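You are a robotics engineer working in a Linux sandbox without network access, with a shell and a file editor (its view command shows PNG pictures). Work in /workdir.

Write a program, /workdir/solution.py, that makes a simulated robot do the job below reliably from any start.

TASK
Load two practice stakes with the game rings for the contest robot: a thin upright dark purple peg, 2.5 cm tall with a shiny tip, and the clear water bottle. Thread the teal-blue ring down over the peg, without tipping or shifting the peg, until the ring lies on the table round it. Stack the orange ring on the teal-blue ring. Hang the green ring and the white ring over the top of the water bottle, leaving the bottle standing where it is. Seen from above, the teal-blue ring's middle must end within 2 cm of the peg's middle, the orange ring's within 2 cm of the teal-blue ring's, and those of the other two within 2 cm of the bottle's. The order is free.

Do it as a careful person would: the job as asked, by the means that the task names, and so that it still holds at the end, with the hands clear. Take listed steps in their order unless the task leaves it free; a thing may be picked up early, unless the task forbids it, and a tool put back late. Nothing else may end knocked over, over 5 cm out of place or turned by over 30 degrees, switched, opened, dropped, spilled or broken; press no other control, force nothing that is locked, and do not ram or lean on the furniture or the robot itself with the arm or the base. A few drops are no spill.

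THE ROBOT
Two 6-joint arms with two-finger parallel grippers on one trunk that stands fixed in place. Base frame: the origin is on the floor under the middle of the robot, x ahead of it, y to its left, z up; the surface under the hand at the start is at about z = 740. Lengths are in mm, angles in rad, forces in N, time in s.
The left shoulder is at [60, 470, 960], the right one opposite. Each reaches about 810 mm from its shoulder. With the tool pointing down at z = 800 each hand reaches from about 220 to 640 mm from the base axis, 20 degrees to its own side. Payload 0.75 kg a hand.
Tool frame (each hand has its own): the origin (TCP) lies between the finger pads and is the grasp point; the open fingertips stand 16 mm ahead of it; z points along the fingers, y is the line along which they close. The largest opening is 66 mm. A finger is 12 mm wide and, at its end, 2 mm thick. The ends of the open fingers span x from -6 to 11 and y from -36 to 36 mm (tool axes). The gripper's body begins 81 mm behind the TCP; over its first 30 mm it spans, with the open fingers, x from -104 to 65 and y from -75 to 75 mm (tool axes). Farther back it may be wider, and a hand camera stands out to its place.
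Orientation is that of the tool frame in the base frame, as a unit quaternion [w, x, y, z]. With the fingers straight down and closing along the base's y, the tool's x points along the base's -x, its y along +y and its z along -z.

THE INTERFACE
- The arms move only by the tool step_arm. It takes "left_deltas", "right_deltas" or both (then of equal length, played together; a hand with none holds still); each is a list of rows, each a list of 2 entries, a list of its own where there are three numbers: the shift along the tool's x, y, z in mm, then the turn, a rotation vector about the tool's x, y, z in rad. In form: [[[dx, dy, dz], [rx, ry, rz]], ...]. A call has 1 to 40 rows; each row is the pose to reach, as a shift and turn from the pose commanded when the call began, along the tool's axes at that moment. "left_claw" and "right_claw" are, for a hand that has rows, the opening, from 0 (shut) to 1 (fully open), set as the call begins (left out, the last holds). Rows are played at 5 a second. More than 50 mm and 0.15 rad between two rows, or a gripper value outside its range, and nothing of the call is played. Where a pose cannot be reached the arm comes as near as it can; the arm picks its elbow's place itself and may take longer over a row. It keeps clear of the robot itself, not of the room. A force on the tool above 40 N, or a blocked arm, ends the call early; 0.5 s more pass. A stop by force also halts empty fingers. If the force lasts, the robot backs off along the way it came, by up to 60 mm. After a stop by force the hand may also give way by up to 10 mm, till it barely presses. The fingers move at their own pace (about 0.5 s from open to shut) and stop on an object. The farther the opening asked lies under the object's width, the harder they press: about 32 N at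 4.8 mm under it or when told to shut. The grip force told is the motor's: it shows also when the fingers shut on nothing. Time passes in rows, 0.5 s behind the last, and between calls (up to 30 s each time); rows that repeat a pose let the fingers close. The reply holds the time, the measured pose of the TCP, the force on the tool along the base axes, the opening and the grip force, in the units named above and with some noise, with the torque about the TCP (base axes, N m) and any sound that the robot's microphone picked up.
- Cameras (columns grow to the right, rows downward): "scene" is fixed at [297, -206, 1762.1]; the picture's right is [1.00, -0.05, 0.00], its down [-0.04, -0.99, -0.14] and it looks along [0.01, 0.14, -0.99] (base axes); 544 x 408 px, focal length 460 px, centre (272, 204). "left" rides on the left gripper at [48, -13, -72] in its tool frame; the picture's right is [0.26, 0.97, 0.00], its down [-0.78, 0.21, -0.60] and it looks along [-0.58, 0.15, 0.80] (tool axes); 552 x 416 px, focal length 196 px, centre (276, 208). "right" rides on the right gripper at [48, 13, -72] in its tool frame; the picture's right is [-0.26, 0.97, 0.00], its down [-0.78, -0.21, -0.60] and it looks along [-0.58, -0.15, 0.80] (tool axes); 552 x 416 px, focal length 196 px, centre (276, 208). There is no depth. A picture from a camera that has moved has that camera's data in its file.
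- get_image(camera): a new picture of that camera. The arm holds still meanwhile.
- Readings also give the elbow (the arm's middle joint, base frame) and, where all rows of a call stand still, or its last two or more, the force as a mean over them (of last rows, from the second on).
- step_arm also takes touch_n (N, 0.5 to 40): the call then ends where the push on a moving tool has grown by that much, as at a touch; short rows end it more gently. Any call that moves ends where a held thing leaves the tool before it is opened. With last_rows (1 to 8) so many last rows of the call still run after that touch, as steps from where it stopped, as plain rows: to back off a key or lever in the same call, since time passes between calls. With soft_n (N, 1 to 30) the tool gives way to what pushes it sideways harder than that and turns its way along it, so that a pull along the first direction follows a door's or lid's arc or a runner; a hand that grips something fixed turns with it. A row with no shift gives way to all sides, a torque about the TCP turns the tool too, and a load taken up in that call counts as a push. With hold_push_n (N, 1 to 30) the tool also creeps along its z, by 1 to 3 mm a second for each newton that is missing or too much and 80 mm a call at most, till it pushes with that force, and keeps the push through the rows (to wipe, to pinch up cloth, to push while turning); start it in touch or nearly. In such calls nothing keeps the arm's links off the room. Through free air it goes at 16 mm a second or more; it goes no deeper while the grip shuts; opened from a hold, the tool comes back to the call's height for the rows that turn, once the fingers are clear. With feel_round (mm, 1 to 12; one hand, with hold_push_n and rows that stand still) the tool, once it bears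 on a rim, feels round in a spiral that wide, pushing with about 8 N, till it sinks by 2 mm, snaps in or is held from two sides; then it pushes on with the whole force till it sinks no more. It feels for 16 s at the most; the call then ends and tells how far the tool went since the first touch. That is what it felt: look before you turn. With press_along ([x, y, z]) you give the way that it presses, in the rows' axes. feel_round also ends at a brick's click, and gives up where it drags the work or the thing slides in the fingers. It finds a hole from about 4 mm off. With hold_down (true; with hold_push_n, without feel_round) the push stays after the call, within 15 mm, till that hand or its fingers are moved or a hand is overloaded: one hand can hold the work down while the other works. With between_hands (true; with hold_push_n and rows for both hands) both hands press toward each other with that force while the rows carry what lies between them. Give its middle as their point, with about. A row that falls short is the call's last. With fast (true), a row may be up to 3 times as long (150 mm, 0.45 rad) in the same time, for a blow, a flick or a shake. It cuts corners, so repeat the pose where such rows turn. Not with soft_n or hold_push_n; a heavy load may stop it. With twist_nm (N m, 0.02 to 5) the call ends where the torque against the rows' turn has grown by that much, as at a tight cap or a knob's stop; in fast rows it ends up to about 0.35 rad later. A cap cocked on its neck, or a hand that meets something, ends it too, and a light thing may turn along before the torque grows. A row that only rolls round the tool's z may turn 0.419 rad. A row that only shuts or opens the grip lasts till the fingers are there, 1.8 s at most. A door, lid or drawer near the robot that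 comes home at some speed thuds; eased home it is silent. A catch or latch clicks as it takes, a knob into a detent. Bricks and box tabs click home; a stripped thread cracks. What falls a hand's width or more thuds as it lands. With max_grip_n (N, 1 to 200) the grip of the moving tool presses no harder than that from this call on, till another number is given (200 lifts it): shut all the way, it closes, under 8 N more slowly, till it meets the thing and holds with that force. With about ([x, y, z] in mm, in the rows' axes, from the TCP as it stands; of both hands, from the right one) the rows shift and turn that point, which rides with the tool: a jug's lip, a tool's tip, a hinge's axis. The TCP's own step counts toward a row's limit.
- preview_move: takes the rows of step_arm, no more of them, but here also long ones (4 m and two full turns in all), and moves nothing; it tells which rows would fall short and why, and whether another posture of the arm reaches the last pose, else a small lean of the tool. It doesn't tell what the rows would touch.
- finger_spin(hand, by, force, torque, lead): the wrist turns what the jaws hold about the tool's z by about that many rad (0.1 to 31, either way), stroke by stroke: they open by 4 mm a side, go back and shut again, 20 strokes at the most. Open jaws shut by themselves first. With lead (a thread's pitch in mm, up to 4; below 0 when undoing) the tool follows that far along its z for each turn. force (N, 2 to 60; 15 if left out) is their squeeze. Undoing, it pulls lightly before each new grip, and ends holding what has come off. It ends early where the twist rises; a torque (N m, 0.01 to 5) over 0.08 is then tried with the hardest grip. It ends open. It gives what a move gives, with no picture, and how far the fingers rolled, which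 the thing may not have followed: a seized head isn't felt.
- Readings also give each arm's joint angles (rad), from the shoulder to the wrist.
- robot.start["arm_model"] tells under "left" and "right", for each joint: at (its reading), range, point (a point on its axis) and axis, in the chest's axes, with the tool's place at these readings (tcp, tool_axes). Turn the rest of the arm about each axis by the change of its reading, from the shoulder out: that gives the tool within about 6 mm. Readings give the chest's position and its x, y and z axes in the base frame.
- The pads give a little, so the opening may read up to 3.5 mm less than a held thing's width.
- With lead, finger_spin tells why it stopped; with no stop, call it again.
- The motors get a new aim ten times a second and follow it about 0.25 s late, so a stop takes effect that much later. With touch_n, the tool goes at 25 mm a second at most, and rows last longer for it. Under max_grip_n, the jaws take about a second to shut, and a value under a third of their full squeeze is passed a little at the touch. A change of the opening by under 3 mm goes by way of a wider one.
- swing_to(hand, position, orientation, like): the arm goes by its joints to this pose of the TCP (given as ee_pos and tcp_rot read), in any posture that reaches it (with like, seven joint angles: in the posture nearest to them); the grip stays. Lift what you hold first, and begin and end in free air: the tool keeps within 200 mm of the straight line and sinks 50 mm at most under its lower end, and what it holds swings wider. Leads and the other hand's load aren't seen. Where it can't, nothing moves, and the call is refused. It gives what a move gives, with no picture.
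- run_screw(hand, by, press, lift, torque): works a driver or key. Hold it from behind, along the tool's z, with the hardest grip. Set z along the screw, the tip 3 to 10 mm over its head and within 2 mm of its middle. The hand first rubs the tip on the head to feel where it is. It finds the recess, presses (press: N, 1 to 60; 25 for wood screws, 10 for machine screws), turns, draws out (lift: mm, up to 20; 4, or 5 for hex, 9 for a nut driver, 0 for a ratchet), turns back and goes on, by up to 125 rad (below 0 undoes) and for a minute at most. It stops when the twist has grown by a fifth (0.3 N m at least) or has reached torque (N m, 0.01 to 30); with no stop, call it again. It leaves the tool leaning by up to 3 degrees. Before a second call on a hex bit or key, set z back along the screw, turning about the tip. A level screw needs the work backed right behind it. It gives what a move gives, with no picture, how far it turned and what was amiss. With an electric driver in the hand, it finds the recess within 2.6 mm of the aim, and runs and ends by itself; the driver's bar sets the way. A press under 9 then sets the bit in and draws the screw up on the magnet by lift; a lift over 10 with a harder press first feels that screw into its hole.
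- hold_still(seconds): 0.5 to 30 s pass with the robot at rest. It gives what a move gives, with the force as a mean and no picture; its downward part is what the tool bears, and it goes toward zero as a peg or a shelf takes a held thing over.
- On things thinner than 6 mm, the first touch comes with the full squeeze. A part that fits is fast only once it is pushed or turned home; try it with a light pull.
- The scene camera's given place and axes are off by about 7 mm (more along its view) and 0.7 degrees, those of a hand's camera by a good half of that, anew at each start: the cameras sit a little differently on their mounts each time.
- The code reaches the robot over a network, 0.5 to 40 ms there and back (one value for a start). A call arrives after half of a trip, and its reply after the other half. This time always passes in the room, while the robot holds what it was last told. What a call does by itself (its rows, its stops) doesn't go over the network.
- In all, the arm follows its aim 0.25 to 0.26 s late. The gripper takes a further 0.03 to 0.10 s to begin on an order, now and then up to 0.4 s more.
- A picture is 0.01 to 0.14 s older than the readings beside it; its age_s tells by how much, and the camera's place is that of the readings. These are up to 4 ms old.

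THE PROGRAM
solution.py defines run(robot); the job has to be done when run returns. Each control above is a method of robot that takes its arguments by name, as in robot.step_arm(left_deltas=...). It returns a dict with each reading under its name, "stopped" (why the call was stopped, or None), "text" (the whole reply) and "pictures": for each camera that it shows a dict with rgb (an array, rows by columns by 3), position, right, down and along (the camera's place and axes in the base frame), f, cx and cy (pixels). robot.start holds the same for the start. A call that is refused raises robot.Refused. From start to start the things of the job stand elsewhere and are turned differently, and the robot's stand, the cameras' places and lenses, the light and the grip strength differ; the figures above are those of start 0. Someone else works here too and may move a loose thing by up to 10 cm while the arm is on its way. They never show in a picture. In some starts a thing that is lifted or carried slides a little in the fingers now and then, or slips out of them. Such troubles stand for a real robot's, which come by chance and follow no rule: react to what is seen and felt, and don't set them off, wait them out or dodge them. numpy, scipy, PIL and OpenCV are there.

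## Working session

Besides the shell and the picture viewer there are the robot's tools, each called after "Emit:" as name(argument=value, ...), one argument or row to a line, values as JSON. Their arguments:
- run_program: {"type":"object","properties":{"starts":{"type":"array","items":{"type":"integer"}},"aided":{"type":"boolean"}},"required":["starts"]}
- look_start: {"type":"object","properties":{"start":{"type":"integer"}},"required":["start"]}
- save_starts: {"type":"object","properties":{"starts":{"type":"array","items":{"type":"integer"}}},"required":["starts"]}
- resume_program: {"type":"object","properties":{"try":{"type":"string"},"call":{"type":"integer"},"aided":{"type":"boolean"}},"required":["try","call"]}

Start 0 reads:
clock: 0.0
left_ee_pos: [314.0, 165.1, 1077.0]
left_tcp_rot: [-0.003, 0.001, 1.0, 0.005]
left_wrist_force: [0.3, 0.3, 0.9]
left_moment: [-0.01, 0.04, -0.02]
left_finger_gap: 66.3
left_finger_force: 0.1
left_joint angles: [0.876, 0.138, 0.0, 1.34, 0.0, 1.676, 0.874]
left_elbow: [122.6, 394.1, 1247.1]
right_ee_pos: [275.9, -89.4, 1077.1]
right_tcp_rot: [-0.003, -0.001, 1.0, -0.004]
right_wrist_force: [0.1, 0.2, 0.2]
right_moment: [0.01, -0.01, 0.02]
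right_finger_gap: 66.1
right_finger_force: 0.0
right_joint angles: [1.054, 0.291, 0.0, 1.124, 0.0, 1.737, 1.052]
right_elbow: [128.6, -346.7, 1230.4]
chest position: [0.1, 0.2, 960.0]
chest axes: [[1.0, -0.0002, 0.0], [0.0002, 1.0, 0.0], [0.0, 0.0, 1.0]]
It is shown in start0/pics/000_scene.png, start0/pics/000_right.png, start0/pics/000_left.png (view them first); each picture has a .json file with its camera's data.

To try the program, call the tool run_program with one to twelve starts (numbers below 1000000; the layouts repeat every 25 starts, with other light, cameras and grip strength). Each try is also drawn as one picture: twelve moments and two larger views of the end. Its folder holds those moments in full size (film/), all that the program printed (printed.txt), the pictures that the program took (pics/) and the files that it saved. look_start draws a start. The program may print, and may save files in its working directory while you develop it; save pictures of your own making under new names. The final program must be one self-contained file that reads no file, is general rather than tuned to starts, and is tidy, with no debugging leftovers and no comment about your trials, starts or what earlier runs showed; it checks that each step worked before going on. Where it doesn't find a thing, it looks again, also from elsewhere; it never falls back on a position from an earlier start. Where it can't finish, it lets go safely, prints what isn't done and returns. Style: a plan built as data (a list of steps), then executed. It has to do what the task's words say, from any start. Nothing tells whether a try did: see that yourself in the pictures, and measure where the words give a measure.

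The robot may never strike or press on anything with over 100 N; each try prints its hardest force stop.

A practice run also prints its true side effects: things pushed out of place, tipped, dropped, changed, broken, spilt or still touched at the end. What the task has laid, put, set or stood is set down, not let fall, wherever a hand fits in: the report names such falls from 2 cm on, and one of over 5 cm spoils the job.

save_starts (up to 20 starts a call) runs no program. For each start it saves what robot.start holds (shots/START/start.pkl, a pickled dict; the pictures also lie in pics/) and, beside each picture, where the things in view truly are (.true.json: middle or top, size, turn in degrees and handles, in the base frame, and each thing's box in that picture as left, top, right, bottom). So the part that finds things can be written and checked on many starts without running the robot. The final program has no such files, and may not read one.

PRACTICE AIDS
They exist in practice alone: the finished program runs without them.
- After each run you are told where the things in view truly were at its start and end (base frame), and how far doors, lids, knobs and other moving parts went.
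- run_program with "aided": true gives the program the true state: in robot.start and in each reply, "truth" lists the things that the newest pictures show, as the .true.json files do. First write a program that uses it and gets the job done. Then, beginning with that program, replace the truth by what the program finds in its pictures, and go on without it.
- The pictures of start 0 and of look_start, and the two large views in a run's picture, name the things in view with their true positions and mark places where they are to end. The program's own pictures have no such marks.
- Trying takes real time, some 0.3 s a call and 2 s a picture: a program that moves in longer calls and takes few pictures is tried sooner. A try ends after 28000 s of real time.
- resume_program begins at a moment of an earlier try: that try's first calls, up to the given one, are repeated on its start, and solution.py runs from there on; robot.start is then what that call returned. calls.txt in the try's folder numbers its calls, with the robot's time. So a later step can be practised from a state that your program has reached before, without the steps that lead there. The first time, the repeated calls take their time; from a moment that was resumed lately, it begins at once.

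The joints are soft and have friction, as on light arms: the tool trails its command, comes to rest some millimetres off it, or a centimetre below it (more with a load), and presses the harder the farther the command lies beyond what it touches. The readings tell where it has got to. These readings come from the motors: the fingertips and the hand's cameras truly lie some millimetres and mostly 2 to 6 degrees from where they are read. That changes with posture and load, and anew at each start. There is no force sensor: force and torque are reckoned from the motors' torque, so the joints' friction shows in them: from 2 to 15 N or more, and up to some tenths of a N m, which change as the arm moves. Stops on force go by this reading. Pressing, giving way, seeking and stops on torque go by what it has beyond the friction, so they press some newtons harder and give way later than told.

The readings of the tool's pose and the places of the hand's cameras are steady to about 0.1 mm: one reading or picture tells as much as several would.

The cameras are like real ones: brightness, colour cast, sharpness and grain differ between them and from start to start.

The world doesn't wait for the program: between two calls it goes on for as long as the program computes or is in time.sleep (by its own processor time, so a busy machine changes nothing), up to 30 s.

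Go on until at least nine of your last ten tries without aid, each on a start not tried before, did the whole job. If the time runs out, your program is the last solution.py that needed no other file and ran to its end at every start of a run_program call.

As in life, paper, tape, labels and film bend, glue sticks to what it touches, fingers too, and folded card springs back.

```bash
cd /workdir; ls -laR . | head -50; cat start0/pics/*.json; nproc; python3 -V; python3 -c "import cv2, scipy, numpy; print(cv2.__version__, scipy.__version__, numpy.__version__)"
```

```text
.:
total 16
drwxr-xr-x  4 agent agent 4096 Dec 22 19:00 .
drwxr-xr-x 22 root  root  4096 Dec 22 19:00 ..
drwxr-xr-x  2 agent agent 4096 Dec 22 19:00 pics
drwxr-xr-x  3 agent agent 4096 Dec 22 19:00 start0

./pics:
total 8
drwxr-xr-x 2 agent agent 4096 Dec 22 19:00 .
drwxr-xr-x 4 agent agent 4096 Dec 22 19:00 ..

./start0:
total 12
drwxr-xr-x 3 agent agent 4096 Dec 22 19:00 .
drwxr-xr-x 4 agent agent 4096 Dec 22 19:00 ..
drwxr-xr-x 2 agent agent 4096 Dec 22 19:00 pics

./start0/pics:
total 904
drwxr-xr-x 2 agent agent   4096 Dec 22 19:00 .
drwxr-xr-x 3 agent agent   4096 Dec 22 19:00 ..
-rw-r--r-- 1 agent agent    195 Jan  1  1970 000_left.json
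-rw-r--r-- 1 agent agent 302073 Jan  1  1970 000_left.png
-rw-r--r-- 1 agent agent    197 Jan  1  1970 000_right.json
-rw-r--r-- 1 agent agent 305148 Jan  1  1970 000_right.png
-rw-r--r-- 1 agent agent    195 Jan  1  1970 000_scene.json
-rw-r--r-- 1 agent agent 291658 Jan  1  1970 000_scene.png
{"position": [266.7, 152.3, 1148.9], "right": [-0.2548, 0.9669, 0.0109], "down": [0.7795, 0.1987, 0.5941], "along": [0.5723, 0.1599, -0.8043], "f": 195.9, "cx": 276.0, "cy": 208.0, "age_s": 0.03}{"position": [227.8, -75.1, 1150.0], "right": [0.2545, 0.967, -0.0096], "down": [0.7788, -0.1991, 0.5948], "along": [0.5733, -0.1588, -0.8039], "f": 195.9, "cx": 276.0, "cy": 208.0, "age_s": 0.023}{"position": [297.0, -206.0, 1762.1], "right": [0.999, -0.0455, 0.0], "down": [-0.045, -0.9884, -0.1449], "along": [0.0066, 0.1447, -0.9894], "f": 460.2, "cx": 272.0, "cy": 204.0, "age_s": 0.043}2
Python 3.13.15
4.12.0 1.16.1 2.3.5
```

View /workdir/start0/pics/000_scene.png

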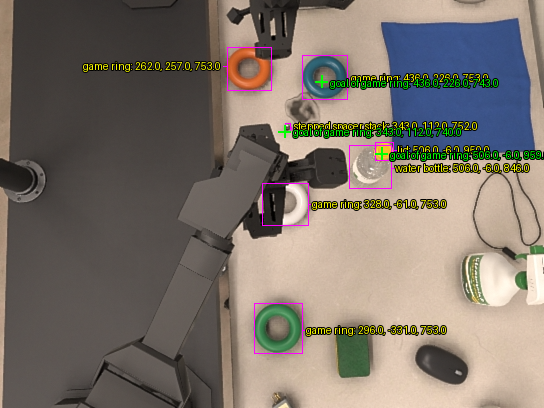

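View /workdir/start0/pics/000_right.png

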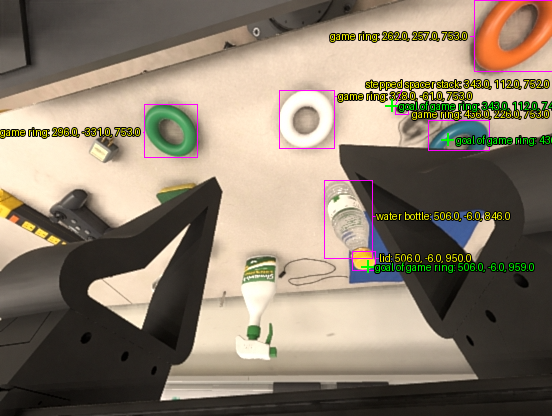

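View /workdir/start0/pics/000_left.png

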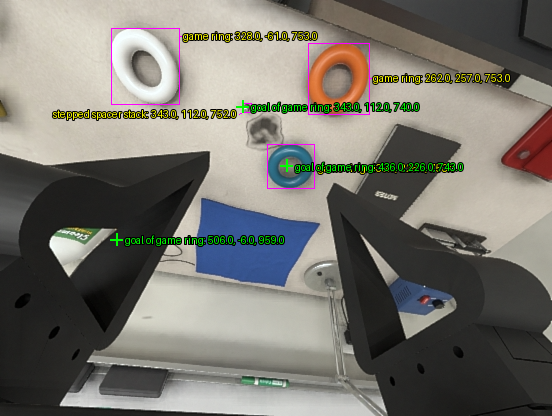

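Emit:
save_starts(
  starts=[0,1,2,3,4,5,6,7,8,9,10,11,12,13,14,15,16,17,18,19],
)

```text
shots/0: start.pkl, pics/000_scene.true.json, pics/000_right.true.json, pics/000_left.true.json
shots/1: start.pkl, pics/000_scene.true.json, pics/000_right.true.json, pics/000_left.true.json
shots/2: start.pkl, pics/000_scene.true.json, pics/000_right.true.json, pics/000_left.true.json
shots/3: start.pkl, pics/000_scene.true.json, pics/000_right.true.json, pics/000_left.true.json
shots/4: start.pkl, pics/000_scene.true.json, pics/000_right.true.json, pics/000_left.true.json
shots/5: start.pkl, pics/000_scene.true.json, pics/000_right.true.json, pics/000_left.true.json
shots/6: start.pkl, pics/000_scene.true.json, pics/000_right.true.json, pics/000_left.true.json
shots/7: start.pkl, pics/000_scene.true.json, pics/000_right.true.json, pics/000_left.true.json
shots/8: start.pkl, pics/000_scene.true.json, pics/000_right.true.json, pics/000_left.true.json
shots/9: start.pkl, pics/000_scene.true.json, pics/000_right.true.json, pics/000_left.true.json
shots/10: start.pkl, pics/000_scene.true.json, pics/000_right.true.json, pics/000_left.true.json
shots/11: start.pkl, pics/000_scene.true.json, pics/000_right.true.json, pics/000_left.true.json
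shots/12: start.pkl, pics/000_scene.true.json, pics/000_right.true.json, pics/000_left.true.json
shots/13: start.pkl, pics/000_scene.true.json, pics/000_right.true.json, pics/000_left.true.json
shots/14: start.pkl, pics/000_scene.true.json, pics/000_right.true.json, pics/000_left.true.json
shots/15: start.pkl, pics/000_scene.true.json, pics/000_right.true.json, pics/000_left.true.json
shots/16: start.pkl, pics/000_scene.true.json, pics/000_right.true.json, pics/000_left.true.json
shots/17: start.pkl, pics/000_scene.true.json, pics/000_right.true.json, pics/000_left.true.json
shots/18: start.pkl, pics/000_scene.true.json, pics/000_right.true.json, pics/000_left.true.json
shots/19: start.pkl, pics/000_scene.true.json, pics/000_right.true.json, pics/000_left.true.json
```

```bash
cd /workdir; ls -R shots/0; cat shots/0/pics/*.true.json; python3 -c "
import pickle
d=pickle.load(open('shots/0/start.pkl','rb'))
for k,v in d.items():
    if k=='pictures':
        for c,p in v.items(): print(c,{a:(b if a!='rgb' else b.shape) for a,b in p.items()})
    else: print(k,repr(v))
"
```

```text
shots/0:
pics
start.pkl

shots/0/pics:
000_left.json
000_left.png
000_left.true.json
000_right.json
000_right.png
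000_right.true.json
000_scene.json
000_scene.png
000_scene.true.json
{"time_s": 0.0, "things": [{"name": "game ring", "centre": [436.0, 226.0, 753.0], "size": [118.0, 118.0, 36.0], "yaw": 7.0, "tilt": 0, "foot_top_z": [735.0, 771.0], "box": [267, 144, 314, 188]}, {"name": "game ring", "centre": [262.0, 257.0, 753.0], "size": [118.0, 118.0, 36.0], "yaw": -99.0, "tilt": 0, "foot_top_z": [735.0, 771.0], "box": [308, 43, 369, 114]}, {"name": "game ring", "centre": [296.0, -331.0, 753.0], "size": [118.0, 118.0, 36.0], "yaw": -67.0, "tilt": 0, "foot_top_z": [735.0, 771.0]}, {"name": "water bottle", "centre": [506.0, -6.0, 846.0], "size": [64.0, 64.0, 213.0], "yaw": 116.0, "tilt": 0, "foot_top_z": [740.0, 953.0]}, {"name": "game ring", "centre": [328.0, -61.0, 753.0], "size": [118.0, 118.0, 36.0], "yaw": 70.0, "tilt": 0, "foot_top_z": [735.0, 771.0], "box": [111, 28, 179, 104]}, {"name": "stepped spacer stack", "centre": [343.0, 112.0, 752.0], "size": [12.0, 12.0, 25.0], "yaw": -90.0, "tilt": 0, "foot_top_z": [740.0, 765.0], "box": [243, 103, 251, 112]}, {"name": "lid", "centre": [506.0, -6.0, 950.0], "size": [32.0, 32.0, 13.0], "yaw": 116.0, "tilt": 0, "foot_top_z": [943.0, 956.0]}]}{"time_s": 0.0, "things": [{"name": "game ring", "centre": [436.0, 226.0, 753.0], "size": [118.0, 118.0, 36.0], "yaw": 7.0, "tilt": 0, "foot_top_z": [735.0, 771.0], "box": [428, 120, 489, 150]}, {"name": "game ring", "centre": [262.0, 257.0, 753.0], "size": [118.0, 118.0, 36.0], "yaw": -99.0, "tilt": 0, "foot_top_z": [735.0, 771.0], "box": [474, 0, 552, 71]}, {"name": "game ring", "centre": [296.0, -331.0, 753.0], "size": [118.0, 118.0, 36.0], "yaw": -67.0, "tilt": 0, "foot_top_z": [735.0, 771.0], "box": [144, 104, 197, 157]}, {"name": "water bottle", "centre": [506.0, -6.0, 846.0], "size": [64.0,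 64.0, 213.0], "yaw": 116.0, "tilt": 0, "foot_top_z": [740.0, 953.0], "box": [324, 180, 372, 258]}, {"name": "game ring", "centre": [328.0, -61.0, 753.0], "size": [118.0, 118.0, 36.0], "yaw": 70.0, "tilt": 0, "foot_top_z": [735.0, 771.0], "box": [279, 90, 334, 148]}, {"name": "stepped spacer stack", "centre": [343.0, 112.0, 752.0], "size": [12.0, 12.0, 25.0], "yaw": -90.0, "tilt": 0, "foot_top_z": [740.0, 765.0], "box": [395, 105, 408, 114]}, {"name": "lid", "centre": [506.0, -6.0, 950.0], "size": [32.0, 32.0, 13.0], "yaw": 116.0, "tilt": 0, "foot_top_z": [943.0, 956.0], "box": [352, 251, 375, 270]}]}{"time_s": 0.0, "things": [{"name": "game ring", "centre": [436.0, 226.0, 753.0], "size": [118.0, 118.0, 36.0], "yaw": 7.0, "tilt": 0, "foot_top_z": [735.0, 771.0], "box": [302, 55, 347, 99]}, {"name": "game ring", "centre": [262.0, 257.0, 753.0], "size": [118.0, 118.0, 36.0], "yaw": -99.0, "tilt": 0, "foot_top_z": [735.0, 771.0], "box": [227, 47, 271, 90]}, {"name": "game ring", "centre": [296.0, -331.0, 753.0], "size": [118.0, 118.0, 36.0], "yaw": -67.0, "tilt": 0, "foot_top_z": [735.0, 771.0], "box": [254, 303, 302, 353]}, {"name": "water bottle", "centre": [506.0, -6.0, 846.0], "size": [64.0, 64.0, 213.0], "yaw": 116.0, "tilt": 0, "foot_top_z": [740.0, 953.0], "box": [349, 145, 391, 188]}, {"name": "game ring", "centre": [328.0, -61.0, 753.0], "size": [118.0, 118.0, 36.0], "yaw": 70.0, "tilt": 0, "foot_top_z": [735.0, 771.0], "box": [262, 183, 308, 225]}, {"name": "stepped spacer stack", "centre": [343.0, 112.0, 752.0], "size": [12.0, 12.0, 25.0], "yaw": -90.0, "tilt": 0, "foot_top_z": [740.0, 765.0], "box": [285, 123, 290, 131]}, {"name": "lid", "centre": [506.0, -6.0, 950.0], "size": [32.0, 32.0, 13.0], "yaw": 116.0, "tilt": 0, "foot_top_z": [943.0, 956.0], "box": [375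, 142, 393, 160]}]}stopped None
text 'clock: 0.0\nleft_ee_pos: [314.0, 165.1, 1077.0]\nleft_tcp_rot: [-0.003, 0.001, 1.0, 0.005]\nleft_wrist_force: [0.3, 0.3, 0.9]\nleft_moment: [-0.01, 0.04, -0.02]\nleft_finger_gap: 66.3\nleft_finger_force: 0.1\nleft_joint angles: [0.876, 0.138, 0.0, 1.34, 0.0, 1.676, 0.874]\nleft_elbow: [122.6, 394.1, 1247.1]\nright_ee_pos: [275.9, -89.4, 1077.1]\nright_tcp_rot: [-0.003, -0.001, 1.0, -0.004]\nright_wrist_force: [0.1, 0.2, 0.2]\nright_moment: [0.01, -0.01, 0.02]\nright_finger_gap: 66.1\nright_finger_force: 0.0\nright_joint angles: [1.054, 0.291, 0.0, 1.124, 0.0, 1.737, 1.052]\nright_elbow: [128.6, -346.7, 1230.4]\nchest position: [0.1, 0.2, 960.0]\nchest axes: [[1.0, -0.0002, 0.0], [0.0002, 1.0, 0.0], [0.0, 0.0, 1.0]]'
clock 0.0
left_ee_pos [314.0, 165.1, 1077.0]
left_tcp_rot [-0.003, 0.001, 1.0, 0.005]
left_wrist_force [0.3, 0.3, 0.9]
left_moment [-0.01, 0.04, -0.02]
left_finger_gap 66.3
left_finger_force 0.1
left_joint angles [0.876, 0.138, 0.0, 1.34, 0.0, 1.676, 0.874]
left_elbow [122.6, 394.1, 1247.1]
right_ee_pos [275.9, -89.4, 1077.1]
right_tcp_rot [-0.003, -0.001, 1.0, -0.004]
right_wrist_force [0.1, 0.2, 0.2]
right_moment [0.01, -0.01, 0.02]
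right_finger_gap 66.1
right_finger_force 0.0
right_joint angles [1.054, 0.291, 0.0, 1.124, 0.0, 1.737, 1.052]
right_elbow [128.6, -346.7, 1230.4]
chest position [0.1, 0.2, 960.0]
chest axes [[1.0, -0.0002, 0.0], [0.0002, 1.0, 0.0], [0.0, 0.0, 1.0]]
scene {'position': array([ 297. , -206. , 1762.1]), 'right': array([ 0.999 , -0.0455,  0.    ]), 'down': array([-0.045 , -0.9884, -0.1449]), 'along': array([ 0.0066,  0.1447, -0.9894]), 'f': 460.2, 'cx': 272.0, 'cy': 204.0, 'age_s': 0.043, 'rgb': (408, 544, 3)}
right {'position': array([ 227.8,  -75.1, 1150. ]), 'right': array([ 0.2545,  0.967 , -0.0096]), 'down': array([ 0.7788, -0.1991,  0.5948]), 'along': array([ 0.5733, -0.1588, -0.8039]), 'f': 195.9, 'cx': 276.0, 'cy': 208.0, 'age_s': 0.023, 'rgb': (416, 552, 3)}
left {'position': array([ 266.7,  152.3, 1148.9]), 'right': array([-0.2548,  0.9669,  0.0109]), 'down': array([0.7795, 0.1987, 0.5941]), 'along': array([ 0.5723,  0.1599, -0.8043]), 'f': 195.9, 'cx': 276.0, 'cy': 208.0, 'age_s': 0.03, 'rgb': (416, 552, 3)}
arm_model {'left': {'at': [0.87668, 0.13823, 0.00017, 1.33971, -0.0007, 1.67604, 0.87493], 'range': [[-3.05433, 3.05433], [-1.81514, 1.22173], [0.0, 0.0], [0.03491, 3.10669], [-3.05433, 3.05433], [-1.8326, 2.19911], [-3.05433, 3.05433]], 'point': [[60.0, 470.0, -48.0], [60.0, 470.0, 0.0], [60.0, 470.0, 0.0], [124.2, 392.9, 288.9], [251.5, 239.8, 307.5], [315.2, 163.3, 316.8], [314.5, 164.4, 212.0]], 'axis': [[0.0, 0.0, -1.0], [0.7686, 0.6397, 0.0], [0.0, 0.0, 0.0], [0.7686, 0.6397, 0.0], [-0.6369, 0.7653, -0.0928], [0.7686, 0.6398, 0.0008], [0.0073, -0.0099, 0.9999]], 'slides': [False, False, False, False, False, False, False], 'tcp': [313.9, 165.3, 117.1], 'tool_axes': [[-1.0, 0.0008, 0.0065], [0.0009, 1.0, 0.0099], [-0.0065, 0.0099, -0.9999]]}, 'right': {'at':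 [1.05435, 0.29182, 0.0, 1.12329, 0.00087, 1.73713, 1.05174], 'range': [[-3.05433, 3.05433], [-1.81514, 1.22173], [0.0, 0.0], [0.03491, 3.10669], [-3.05433, 3.05433], [-1.8326, 2.19911], [-3.05433, 3.05433]], 'point': [[60.0, -470.0, -48.1], [60.0, -470.0, 0.0], [60.0, -470.0, 0.0], [130.8, -345.4, 270.2], [228.3, -173.5, 301.2], [277.1, -87.6, 316.7], [276.5, -88.6, 212.0]], 'axis': [[0.0, 0.0, 1.0], [-0.8696, 0.4937, 0.0], [0.0, 0.0, 0.0], [-0.8696, 0.4937, 0.0], [0.4878, 0.8591, 0.1551], [-0.8697, 0.4936, 0.0009], [-0.0059, -0.0087, -0.9999]], 'slides': [False, False, False, False, False, False, False], 'tcp': [276.0, -89.4, 117.0], 'tool_axes': [[-1.0, -0.0019, 0.0052], [-0.002, 1.0, -0.0087], [-0.0051, -0.0087, -0.9999]]}}
```

Emit:
save_starts(
  starts=[20,21,22,23,24,25,26,27,28,29,30,31,32,33,34,35,36,37,38,39],
)

```text
shots/20: start.pkl, pics/000_scene.true.json, pics/000_right.true.json, pics/000_left.true.json
shots/21: start.pkl, pics/000_scene.true.json, pics/000_right.true.json, pics/000_left.true.json
shots/22: start.pkl, pics/000_scene.true.json, pics/000_right.true.json, pics/000_left.true.json
shots/23: start.pkl, pics/000_scene.true.json, pics/000_right.true.json, pics/000_left.true.json
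shots/24: start.pkl, pics/000_scene.true.json, pics/000_right.true.json, pics/000_left.true.json
shots/25: start.pkl, pics/000_scene.true.json, pics/000_right.true.json, pics/000_left.true.json
shots/26: start.pkl, pics/000_scene.true.json, pics/000_right.true.json, pics/000_left.true.json
shots/27: start.pkl, pics/000_scene.true.json, pics/000_right.true.json, pics/000_left.true.json
shots/28: start.pkl, pics/000_scene.true.json, pics/000_right.true.json, pics/000_left.true.json
shots/29: start.pkl, pics/000_scene.true.json, pics/000_right.true.json, pics/000_left.true.json
shots/30: start.pkl, pics/000_scene.true.json, pics/000_right.true.json, pics/000_left.true.json
shots/31: start.pkl, pics/000_scene.true.json, pics/000_right.true.json, pics/000_left.true.json
shots/32: start.pkl, pics/000_scene.true.json, pics/000_right.true.json, pics/000_left.true.json
shots/33: start.pkl, pics/000_scene.true.json, pics/000_right.true.json, pics/000_left.true.json
shots/34: start.pkl, pics/000_scene.true.json, pics/000_right.true.json, pics/000_left.true.json
shots/35: start.pkl, pics/000_scene.true.json, pics/000_right.true.json, pics/000_left.true.json
shots/36: start.pkl, pics/000_scene.true.json, pics/000_right.true.json, pics/000_left.true.json
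shots/37: start.pkl, pics/000_scene.true.json, pics/000_right.true.json, pics/000_left.true.json
shots/38: start.pkl, pics/000_scene.true.json, pics/000_right.true.json, pics/000_left.true.json
shots/39: start.pkl, pics/000_scene.true.json, pics/000_right.true.json, pics/000_left.true.json
```

```bash
cd /workdir; mkdir -p dev; cat > dev/common.py <<'E'
import pickle, json, numpy as np, cv2
def load(s):
    d=pickle.load(open(f'/workdir/shots/{s}/start.pkl','rb'))
    t={c:json.load(open(f'/workdir/shots/{s}/pics/000_{c}.true.json'))['things'] for c in ('scene','left','right')}
    return d,t
E
python3 - <<'E'
import sys; sys.path.insert(0,'dev')
from common import *
for s in range(40):
    d,t=load(s)
    print(s,[ (x['name'][:5],[int(v) for v in x['centre']]) for x in t['scene'] if x['name']!='lid'], d['left_ee_pos'],d['right_ee_pos'], d['pictures']['scene']['position'], d['pictures']['scene']['f'])
print({(x['name'],tuple(x['size'])) for s in range(40) for x in load(s)[1]['scene']})
for k in range(3):
    ims=[load(s)[0]['pictures']['scene']['rgb'] for s in range(9*k,9*k+9)]
    m=np.vstack([np.hstack(ims[3*i:3*i+3]) for i in range(3)])
    cv2.imwrite(f'dev/m{k}.png',m[...,::-1])
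E
```

```text
0 [('game ', [436, 226, 753]), ('game ', [262, 257, 753]), ('game ', [296, -331, 753]), ('water', [506, -6, 846]), ('game ', [328, -61, 753]), ('stepp', [343, 112, 752])] [314.0, 165.1, 1077.0] [275.9, -89.4, 1077.1] [ 297.  -206.  1762.1] 460.2Traceback (most recent call last):
  File "<stdin>", line 5, in <module>
KeyError: 'centre'
```

View /workdir/dev/m0.png

```text
The path /workdir/dev/m0.png does not exist. Please provide a valid path.
```

```bash
cd /workdir; cat shots/1/pics/000_scene.true.json; echo; python3 - <<'E'
import sys; sys.path.insert(0,'dev')
from common import *
for s in range(40):
    d,t=load(s)
    print(s,[ (x['name'][:5],[int(v) for v in x.get('centre',x.get('top',[]))]) for x in t['scene'] if x['name']!='lid'], d['left_ee_pos'],d['right_ee_pos'], d['pictures']['scene']['position'], d['pictures']['scene']['f'])
print({(x['name'],tuple(x.get('size',[]))) for s in range(40) for x in load(s)[1]['scene']})
for k in range(3):
    ims=[load(s)[0]['pictures']['scene']['rgb'] for s in range(9*k,9*k+9)]
    m=np.vstack([np.hstack(ims[3*i:3*i+3]) for i in range(3)])
    cv2.imwrite(f'dev/m{k}.png',m[...,::-1])
E
```

```text
{"time_s": 0.0, "things": [{"name": "game ring", "centre": [393.0, 306.0, 753.0], "size": [118.0, 118.0, 36.0], "yaw": -134.0, "tilt": 0, "foot_top_z": [735.0, 771.0], "box": [365, 104, 408, 146]}, {"name": "side table", "top": [560.0, 20.0, 740.0], "size": [1760.0, 700.0], "yaw": -90.0}, {"name": "game ring", "centre": [312.0, 103.0, 753.0], "size": [118.0, 118.0, 36.0], "yaw": 154.0, "tilt": 0, "foot_top_z": [735.0, 771.0], "box": [275, 117, 318, 159]}, {"name": "game ring", "centre": [383.0, -273.0, 753.0], "size": [118.0, 118.0, 36.0], "yaw": 69.0, "tilt": 0, "foot_top_z": [735.0, 771.0], "box": [150, 219, 194,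 264]}, {"name": "water bottle", "centre": [567.0, -284.0, 846.0], "size": [64.0, 64.0, 213.0], "yaw": 134.0, "tilt": 0, "foot_top_z": [740.0, 953.0], "box": [181, 300, 220, 336]}, {"name": "game ring", "centre": [328.0, -96.0, 753.0], "size": [118.0, 118.0, 36.0], "yaw": 105.0, "tilt": 0, "foot_top_z": [735.0, 771.0], "box": [205, 163, 249, 206]}, {"name": "lid", "centre": [567.0, -284.0, 950.0], "size": [32.0, 32.0, 13.0], "yaw": 134.0, "tilt": 0, "foot_top_z": [943.0, 956.0], "box": [180, 316, 198, 334]}, {"name": "surface cleaner trigger", "centre": [730.0, -211.0, 965.0], "handles": [[730.0, -204.0, 960.0]], "moves": "turns", "axis": [-1.0, 0.0, 0.0], "pivot": [730.0, -215.0, 988.0], "now": -0.0, "shut_open": [0.0, 20.0]}]}
0 [('game ', [436, 226, 753]), ('game ', [262, 257, 753]), ('game ', [296, -331, 753]), ('water', [506, -6, 846]), ('game ', [328, -61, 753]), ('stepp', [343, 112, 752])] [314.0, 165.1, 1077.0] [275.9, -89.4, 1077.1] [ 297.  -206.  1762.1] 460.2
1 [('game ', [393, 306, 753]), ('side ', [560, 20, 740]), ('game ', [312, 103, 753]), ('game ', [383, -273, 753]), ('water', [567, -284, 846]), ('game ', [328, -96, 753]), ('surfa', [730, -211, 965])] [310.2, 172.0, 1124.9] [314.4, -162.1, 1077.0] [ 556.5  -91.6 1787.1] 449.2
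2 [('game ', [469, 300, 753]), ('side ', [560, 70, 740]), ('game ', [275, 266, 753]), ('game ', [276, -302, 753]), ('water', [601, -182, 846]), ('game ', [358, -103, 753]), ('stepp', [488, 78, 752])] [318.7, 155.1, 1076.8] [276.0, -88.8, 1076.4] [ 767.9  166.6 2074.2] 560.5
3 [('game ', [459, 184, 753]), ('side ', [560, 20, 740]), ('game ', [275, 126, 753]), ('game ', [291, -266, 753]), ('water', [606, -189, 846]), ('game ', [300, -61, 753]), ('stepp', [529, 81, 752])] [260.2, 128.6, 1077.8] [271.4, -101.4, 1076.2] [ 523.3  205.6 1696.7] 416.5
4 [('game ', [436, 132, 753]), ('side ', [560, 70, 740]), ('game ', [249, 229, 753]), ('game ', [292, -315, 753]), ('water', [485, -301, 846]), ('game ', [368, -150, 753]), ('stepp', [525, 142, 752])] [275.0, 93.4, 1075.9] [271.7, -101.3, 1075.9] [ 333.9  665.2 1341.7] 466.2
5 [('game ', [461, 348, 753]), ('side ', [560, 70, 740]), ('game ', [269, 330, 753]), ('game ', [318, -311, 753]), ('water', [486, -5, 846]), ('game ', [303, -21, 753]), ('stepp', [335, 146, 752]), ('outle', [296, -441, 753]), ('lift ', [426, -663, 797]), ('claw ', [449, -641, 784]), ('conve', [489, -634, 784]), ('contr', [471, -648, 784]), ('spong', [450, -328, 756]), ('game ', [467, -628, 759]), ('compu', [639, -375, 759])] [305.9, 286.1, 1149.0] [395.6, -469.4, 1036.8] [ 380.1 -123.1 1873.1] 468.5
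6 [('game ', [489, 210, 753]), ('side ', [610, 20, 740]), ('game ', [308, 293, 753]), ('game ', [352, -302, 753]), ('water', [460, -141, 846]), ('game ', [304, -108, 753]), ('stepp', [468, 57, 752])] [308.9, 173.6, 1077.1] [278.6, -80.2, 1076.4] [-159.8 -516.9 1418. ] 515.3
7 [('game ', [487, 309, 753]), ('side ', [560, 20, 740]), ('game ', [252, 218, 753]), ('game ', [420, -311, 753]), ('water', [507, -102, 846]), ('game ', [287, -101, 753]), ('stepp', [373, 68, 752]), ('build', [400, 480, 746])] [347.7, 232.9, 1077.1] [278.6, -80.1, 1076.5] [ 155.4 -647.8 1539.8] 445.5
8 [('game ', [452, 288, 753]), ('side ', [610, 20, 740]), ('game ', [315, 89, 753]), ('game ', [306, -326, 753]), ('water', [567, -103, 846]), ('game ', [400, -126, 753]), ('stepp', [511, 134, 752])] [299.7, 189.8, 1110.4] [273.2, -97.3, 1076.7] [ 598.7  -21.5 1757. ] 497.4
9 [('game ', [456, 348, 753]), ('side ', [560, 70, 740]), ('game ', [263, 309, 753]), ('game ', [286, -226, 753]), ('water', [397, -64, 846]), ('game ', [357, 101, 753]), ('stepp', [551, 181, 752]), ('build', [400, 530, 746]), ('spong', [450, -321, 756])] [321.0, 269.0, 1078.3] [286.9, -43.3, 1076.1] [ 329.   -81.2 2150.5] 560.5
10 [('game ', [478, 233, 753]), ('side ', [610, 20, 740]), ('game ', [319, 220, 753]), ('game ', [329, -238, 753]), ('water', [497, -105, 846]), ('game ', [367, 44, 753]), ('stepp', [516, 99, 752]), ('build', [450, 480, 746])] [356.5, 264.2, 1078.1] [274.1, -94.3, 1077.0] [ 500.6 -572.8 1461.7] 434.8
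11 [('game ', [431, 287, 753]), ('side ', [560, 70, 740]), ('game ', [272, 286, 753]), ('game ', [330, -221, 753]), ('water', [529, -75, 846]), ('game ', [258, 29, 753]), ('stepp', [459, 118, 752])] [288.9, 204.7, 1127.1] [288.3, -32.0, 1075.7] [ 518.1  151.6 2090.6] 560.5
12 [('game ', [458, 258, 753]), ('side ', [560, 20, 740]), ('game ', [255, 236, 753]), ('game ', [290, -266, 753]), ('water', [332, -110, 846]), ('game ', [277, 54, 753]), ('stepp', [516, 32, 752]), ('build', [400, 480, 746])] [352.9, 224.9, 1077.4] [287.2, -39.7, 1075.4] [ 440.7 -217.3 1703.4] 398.9
13 [('game ', [503, 201, 753]), ('side ', [560, 70, 740]), ('game ', [257, 174, 753]), ('game ', [311, -285, 753]), ('water', [494, -198, 846]), ('game ', [352, -60, 753]), ('stepp', [466, 121, 752])] [265.3, 116.8, 1076.6] [275.4, -91.4, 1076.3] [ 600.5   65.4 1663.7] 404.8
14 [('game ', [497, 295, 753]), ('side ', [560, 70, 740]), ('game ', [317, 339, 753]), ('game ', [402, -224, 753]), ('water', [531, -185, 846]), ('game ', [269, -23, 753]), ('stepp', [462, 111, 752]), ('build', [400, 530, 746])] [345.0, 236.7, 1077.1] [287.8, -33.8, 1075.2] [ 138.4 -151.9 2090.9] 560.5
15 [('game ', [498, 337, 753]), ('side ', [610, 70, 740]), ('game ', [303, 294, 753]), ('game ', [296, -305, 753]), ('water', [374, -162, 846]), ('game ', [296, 24, 753]), ('stepp', [488, 3, 752])] [332.9, 254.0, 1102.3] [285.3, -52.0, 1075.7] [ 522.9   33.9 1788.4] 504.8
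16 [('game ', [401, 234, 753]), ('side ', [560, 70, 740]), ('game ', [242, 319, 753]), ('game ', [291, -310, 753]), ('water', [314, -129, 846]), ('game ', [243, 49, 753]), ('stepp', [399, 3, 752])] [291.2, 202.4, 1106.4] [283.0, -63.8, 1076.1] [ 660.7 -231.1 2046.7] 560.5
17 [('game ', [490, 359, 753]), ('side ', [560, 70, 740]), ('game ', [266, 206, 753]), ('game ', [311, -274, 753]), ('water', [564, -100, 846]), ('game ', [297, -26, 753]), ('stepp', [464, 75, 752]), ('build', [400, 530, 746])] [383.2, 273.5, 1077.0] [283.3, -61.2, 1075.7] [ 629.1   63.7 1757.1] 499.7
18 [('game ', [495, 344, 753]), ('side ', [560, 70, 740]), ('game ', [376, 131, 753]), ('game ', [360, -293, 753]), ('water', [413, -109, 846]), ('game ', [251, -24, 753]), ('stepp', [525, 127, 752])] [307.9, 176.4, 1077.5] [285.6, -51.0, 1075.9] [-314.1  513.4 1339.4] 517.8
19 [('game ', [535, 243, 753]), ('side ', [610, 20, 740]), ('game ', [315, 208, 753]), ('game ', [387, -233, 753]), ('water', [508, -81, 846]), ('game ', [306, -51, 753]), ('build', [450, 480, 746])] [352.1, 226.4, 1077.9] [286.3, -46.9, 1075.6] [ 581.7   58.3 1681.8] 416.6
20 [('game ', [467, 349, 753]), ('side ', [560, 70, 740]), ('game ', [309, 241, 753]), ('game ', [261, -321, 753]), ('water', [546, -268, 846]), ('game ', [312, -165, 753]), ('stepp', [434, 84, 752])] [301.4, 186.9, 1077.8] [267.1, -113.8, 1113.5] [ -33.1  123.2 2136.3] 560.5
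21 [('game ', [482, 313, 753]), ('side ', [610, 70, 740]), ('game ', [308, 344, 753]), ('game ', [442, -143, 753]), ('water', [469, 15, 846]), ('game ', [301, 74, 753]), ('stepp', [450, 194, 752])] [319.7, 270.2, 1127.0] [290.0, -12.7, 1074.7] [ 630.5  -34.6 1733.5] 544.1
22 [('game ', [504, 289, 753]), ('side ', [610, 20, 740]), ('game ', [329, 195, 753]), ('game ', [415, -224, 753]), ('water', [541, -45, 846]), ('game ', [345, -42, 753]), ('stepp', [501, 94, 752])] [310.1, 172.3, 1109.8] [276.5, -88.8, 1077.0] [ 359.3 -308.5 2065.5] 560.5
23 [('game ', [497, 249, 753]), ('side ', [610, 20, 740]), ('game ', [352, 43, 753]), ('game ', [450, -341, 753]), ('water', [527, -170, 846]), ('game ', [340, -113, 753])] [314.4, 163.6, 1077.1] [271.2, -102.0, 1076.8] [ 473.8 -225.9 2108.2] 560.5
24 [('game ', [488, 249, 753]), ('side ', [560, 70, 740]), ('game ', [257, 204, 753]), ('game ', [345, -334, 753]), ('water', [452, -236, 846]), ('game ', [328, -178, 753]), ('stepp', [442, 154, 752])] [261.1, 127.1, 1076.9] [270.3, -106.0, 1076.7] [ 396.  -215.  1727.1] 450.3
25 [('game ', [436, 226, 753]), ('side ', [560, 20, 740]), ('game ', [262, 257, 753]), ('game ', [296, -331, 753]), ('water', [506, -6, 846]), ('game ', [328, -61, 753]), ('stepp', [343, 112, 752])] [313.9, 165.5, 1077.3] [283.9, -59.5, 1076.4] [ 340.3 -243.  2110.4] 560.5
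26 [('game ', [393, 306, 753]), ('side ', [560, 20, 740]), ('game ', [312, 103, 753]), ('game ', [383, -273, 753]), ('water', [567, -284, 846]), ('game ', [328, -96, 753]), ('stepp', [517, -32, 752])] [270.6, 104.4, 1077.2] [274.4, -91.5, 1076.2] [ 620.    33.2 1753.7] 483.5
27 [('game ', [469, 300, 753]), ('side ', [560, 70, 740]), ('game ', [275, 266, 753]), ('game ', [276, -302, 753]), ('water', [601, -182, 846]), ('game ', [358, -103, 753]), ('stepp', [488, 78, 752]), ('build', [400, 530, 746])] [341.9, 241.6, 1077.5] [272.3, -99.1, 1076.4] [ 572.7 -217.6 1754.8] 413.3
28 [('game ', [459, 184, 753]), ('side ', [560, 20, 740]), ('game ', [275, 126, 753]), ('game ', [291, -266, 753]), ('water', [606, -189, 846]), ('game ', [300, -61, 753]), ('stepp', [529, 81, 752])] [267.8, 112.3, 1077.4] [268.3, -110.0, 1076.8] [ 657.4   22.8 1689.8] 498.1
29 [('game ', [436, 132, 753]), ('side ', [560, 70, 740]), ('game ', [249, 229, 753]), ('game ', [292, -315, 753]), ('water', [485, -301, 846]), ('game ', [368, -150, 753]), ('stepp', [525, 142, 752]), ('surfa', [730, -161, 965])] [262.1, 125.8, 1076.5] [312.3, -167.4, 1125.5] [ 268.7  197.9 1739.5] 407.5
30 [('game ', [461, 348, 753]), ('side ', [560, 70, 740]), ('game ', [269, 330, 753]), ('game ', [318, -311, 753]), ('water', [486, -5, 846]), ('game ', [303, -21, 753]), ('stepp', [335, 146, 752])] [270.4, 229.3, 1156.2] [286.5, -43.0, 1076.1] [ 373.5  195.7 2183.6] 558.3
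31 [('game ', [489, 210, 753]), ('side ', [610, 20, 740]), ('game ', [308, 293, 753]), ('game ', [352, -302, 753]), ('water', [460, -141, 846]), ('game ', [304, -108, 753]), ('stepp', [468, 57, 752])] [266.3, 115.3, 1076.6] [270.1, -105.5, 1077.3] [  63.6 -246.5 1697.7] 393.5
32 [('game ', [487, 309, 753]), ('side ', [560, 20, 740]), ('game ', [252, 218, 753]), ('game ', [420, -311, 753]), ('water', [507, -102, 846]), ('game ', [287, -101, 753]), ('stepp', [373, 68, 752])] [308.6, 173.7, 1111.8] [285.0, -54.3, 1076.0] [ 531.1 -927.  1755.8] 560.5
33 [('game ', [452, 288, 753]), ('side ', [610, 20, 740]), ('game ', [315, 89, 753]), ('game ', [306, -326, 753]), ('water', [567, -103, 846]), ('game ', [400, -126, 753]), ('stepp', [511, 134, 752])] [314.7, 164.0, 1077.6] [282.1, -67.0, 1076.3] [ 537.3  -99.2 1758.5] 499.0
34 [('game ', [456, 348, 753]), ('side ', [560, 70, 740]), ('game ', [263, 309, 753]), ('game ', [286, -226, 753]), ('water', [397, -64, 846]), ('game ', [357, 101, 753]), ('stepp', [551, 181, 752]), ('build', [400, 530, 746])] [304.3, 287.9, 1111.5] [288.3, -32.2, 1076.0] [ 504.8  -48.1 1791.9] 560.5
35 [('game ', [478, 233, 753]), ('side ', [610, 20, 740]), ('game ', [319, 220, 753]), ('game ', [329, -238, 753]), ('water', [497, -105, 846]), ('game ', [367, 44, 753]), ('stepp', [516, 99, 752])] [314.1, 164.6, 1077.5] [284.1, -55.5, 1075.9] [ 657.3 -498.4 1456.6] 460.5
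36 [('game ', [431, 287, 753]), ('side ', [560, 70, 740]), ('game ', [272, 286, 753]), ('game ', [330, -221, 753]), ('water', [529, -75, 846]), ('game ', [258, 29, 753]), ('stepp', [459, 118, 752])] [304.9, 286.3, 1172.5] [287.6, -37.8, 1075.8] [ 603.7   27.6 1740.3] 491.7
37 [('game ', [458, 258, 753]), ('side ', [560, 20, 740]), ('game ', [255, 236, 753]), ('game ', [290, -266, 753]), ('water', [332, -110, 846]), ('game ', [277, 54, 753]), ('stepp', [516, 32, 752])] [300.0, 188.8, 1127.0] [283.2, -62.6, 1075.6] [ 441.5  -76.8 1749. ] 475.8
38 [('game ', [503, 201, 753]), ('side ', [560, 70, 740]), ('game ', [257, 174, 753]), ('game ', [311, -285, 753]), ('water', [494, -198, 846]), ('game ', [352, -60, 753]), ('stepp', [466, 121, 752])] [307.7, 175.8, 1076.6] [262.6, -122.8, 1108.8] [ 606.2   66.2 1684.7] 412.8
39 [('game ', [497, 295, 753]), ('side ', [560, 70, 740]), ('game ', [317, 339, 753]), ('game ', [402, -224, 753]), ('water', [531, -185, 846]), ('game ', [269, -23, 753]), ('stepp', [462, 111, 752]), ('build', [400, 530, 746])] [338.0, 247.1, 1077.7] [284.0, -58.7, 1076.1] [ 338.   293.1 1735. ] 389.6
{('computer mouse', (116.0, 64.0, 38.0)), ('lid', (32.0, 32.0, 13.0)), ('side table', (1760.0, 700.0)), ('surface cleaner trigger', ()), ('outlet tester', (26.0, 36.0, 62.0)), ('lift stick', ()), ('claw button', ()), ('game controller', (190.0, 119.0, 46.0)), ('build log', (155.0, 210.0, 13.0)), ('conveyor button', ()), ('stepped spacer stack', (12.0, 12.0, 25.0)), ('controller power button', ()), ('water bottle', (64.0, 64.0, 213.0)), ('sponge', ()), ('game ring', (118.0, 118.0, 36.0))}
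```

View /workdir/dev/m0.png

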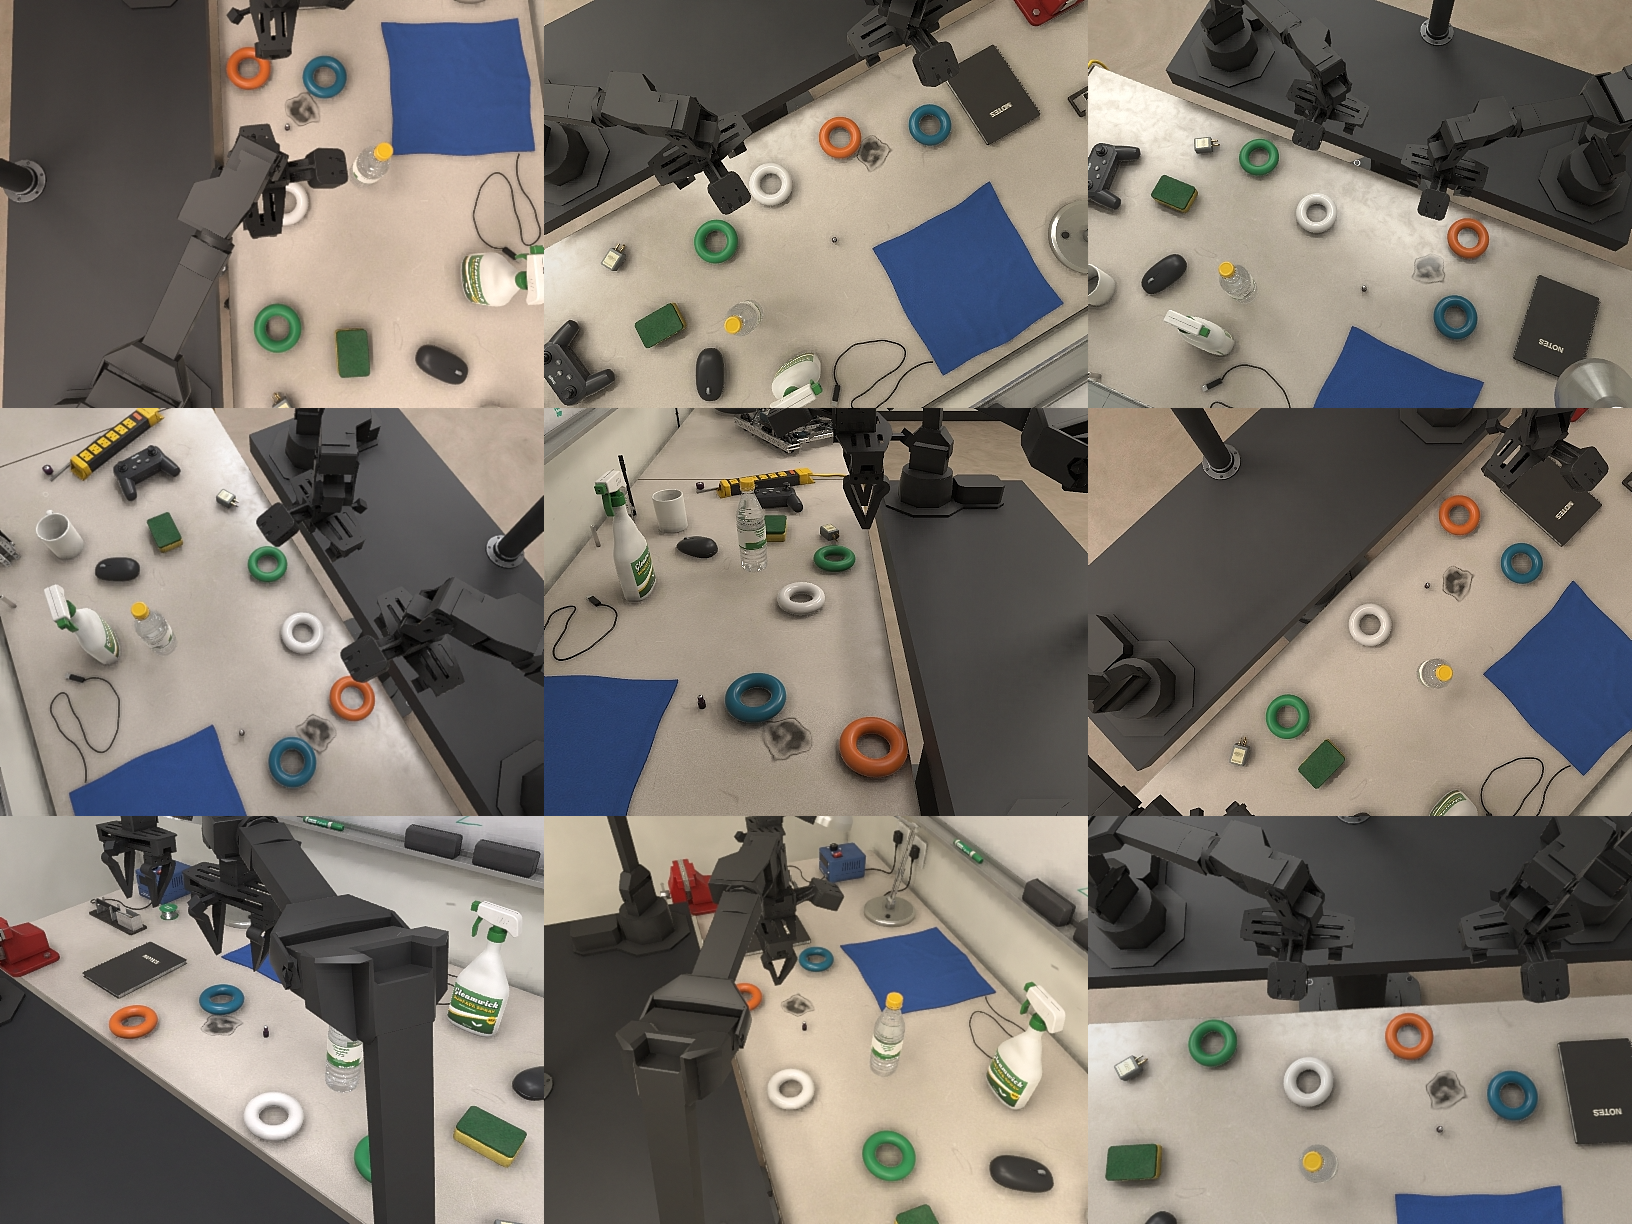

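View /workdir/dev/m1.png

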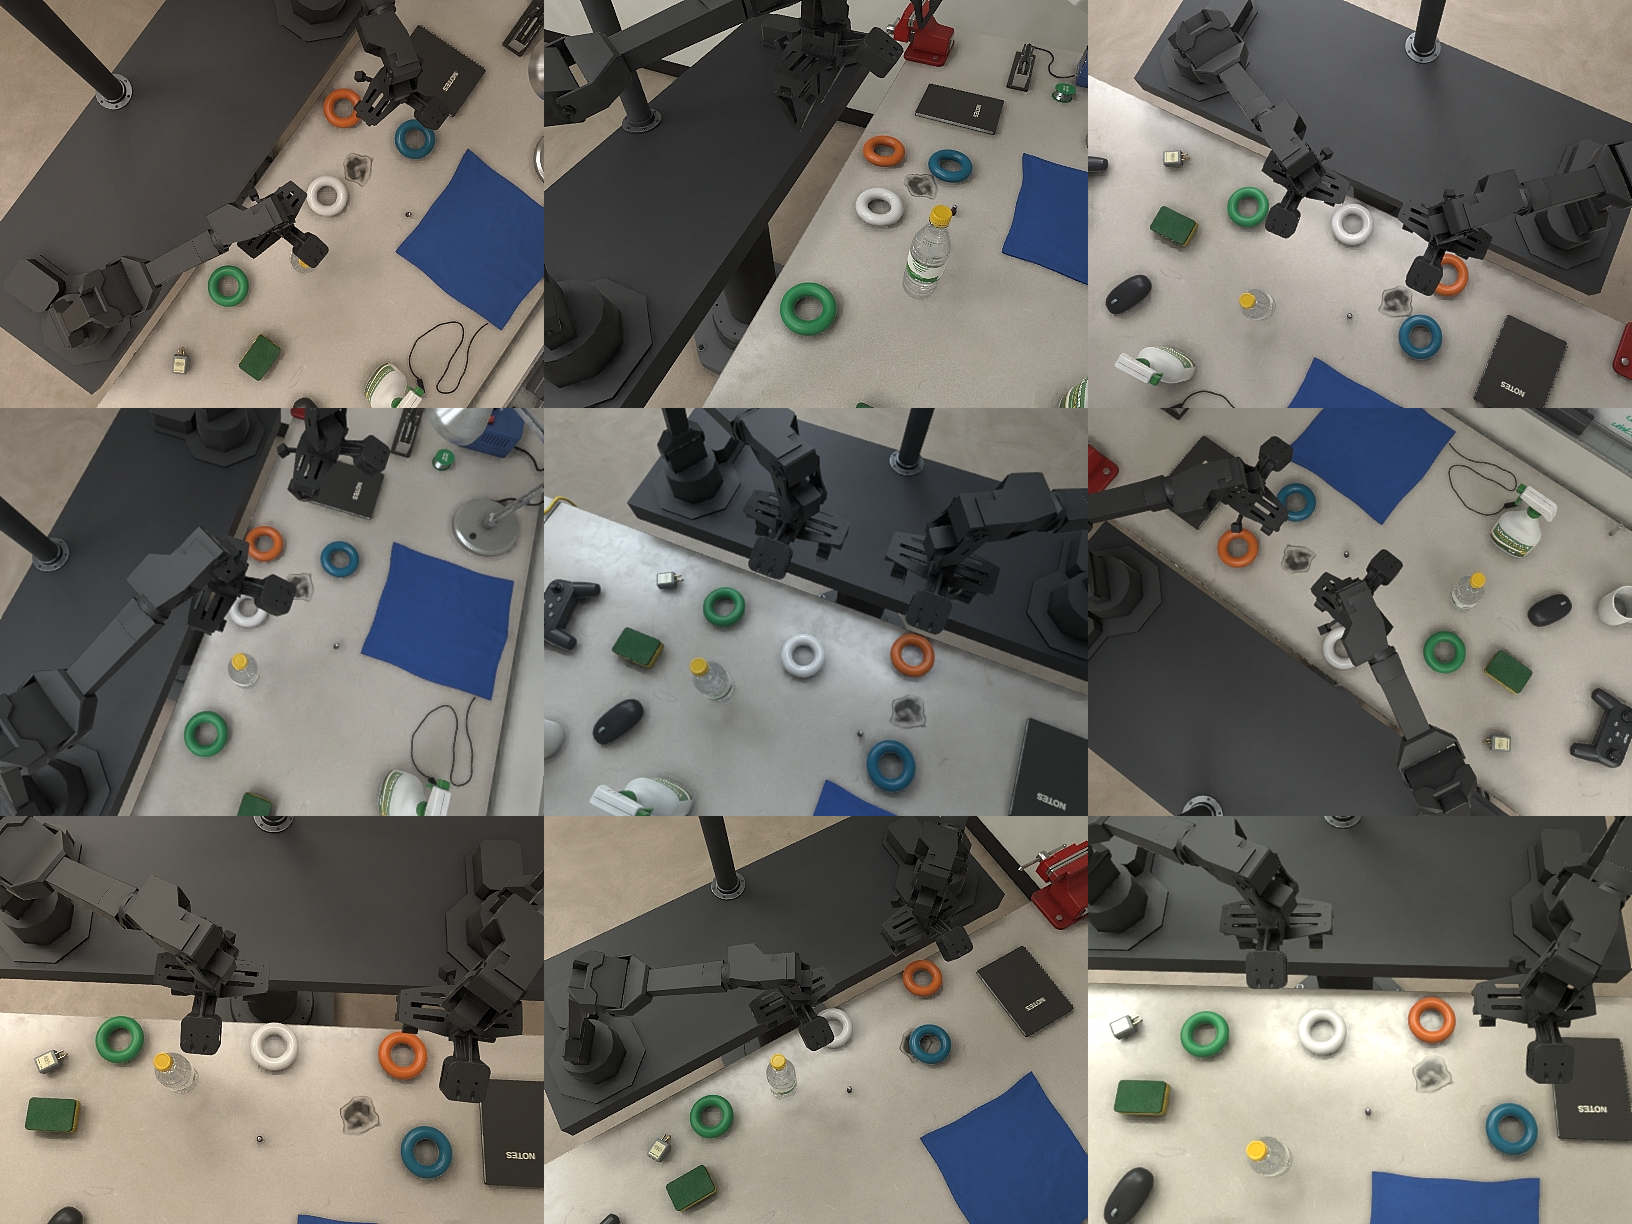

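```bash
cd /workdir; python3 - <<'E'
import sys; sys.path.insert(0,'dev')
from common import *
ims=[load(s)[0]['pictures'][c]['rgb'] for s,c in [(1,'left'),(2,'left'),(4,'left'),(9,'left'),(12,'right'),(16,'right'),(13,'left'),(18,'right'),(24,'right')]]
m=np.vstack([np.hstack(ims[3*i:3*i+3]) for i in range(3)])
cv2.imwrite(f'dev/h.png',m[...,::-1])
E
```

```text
(no output)
```

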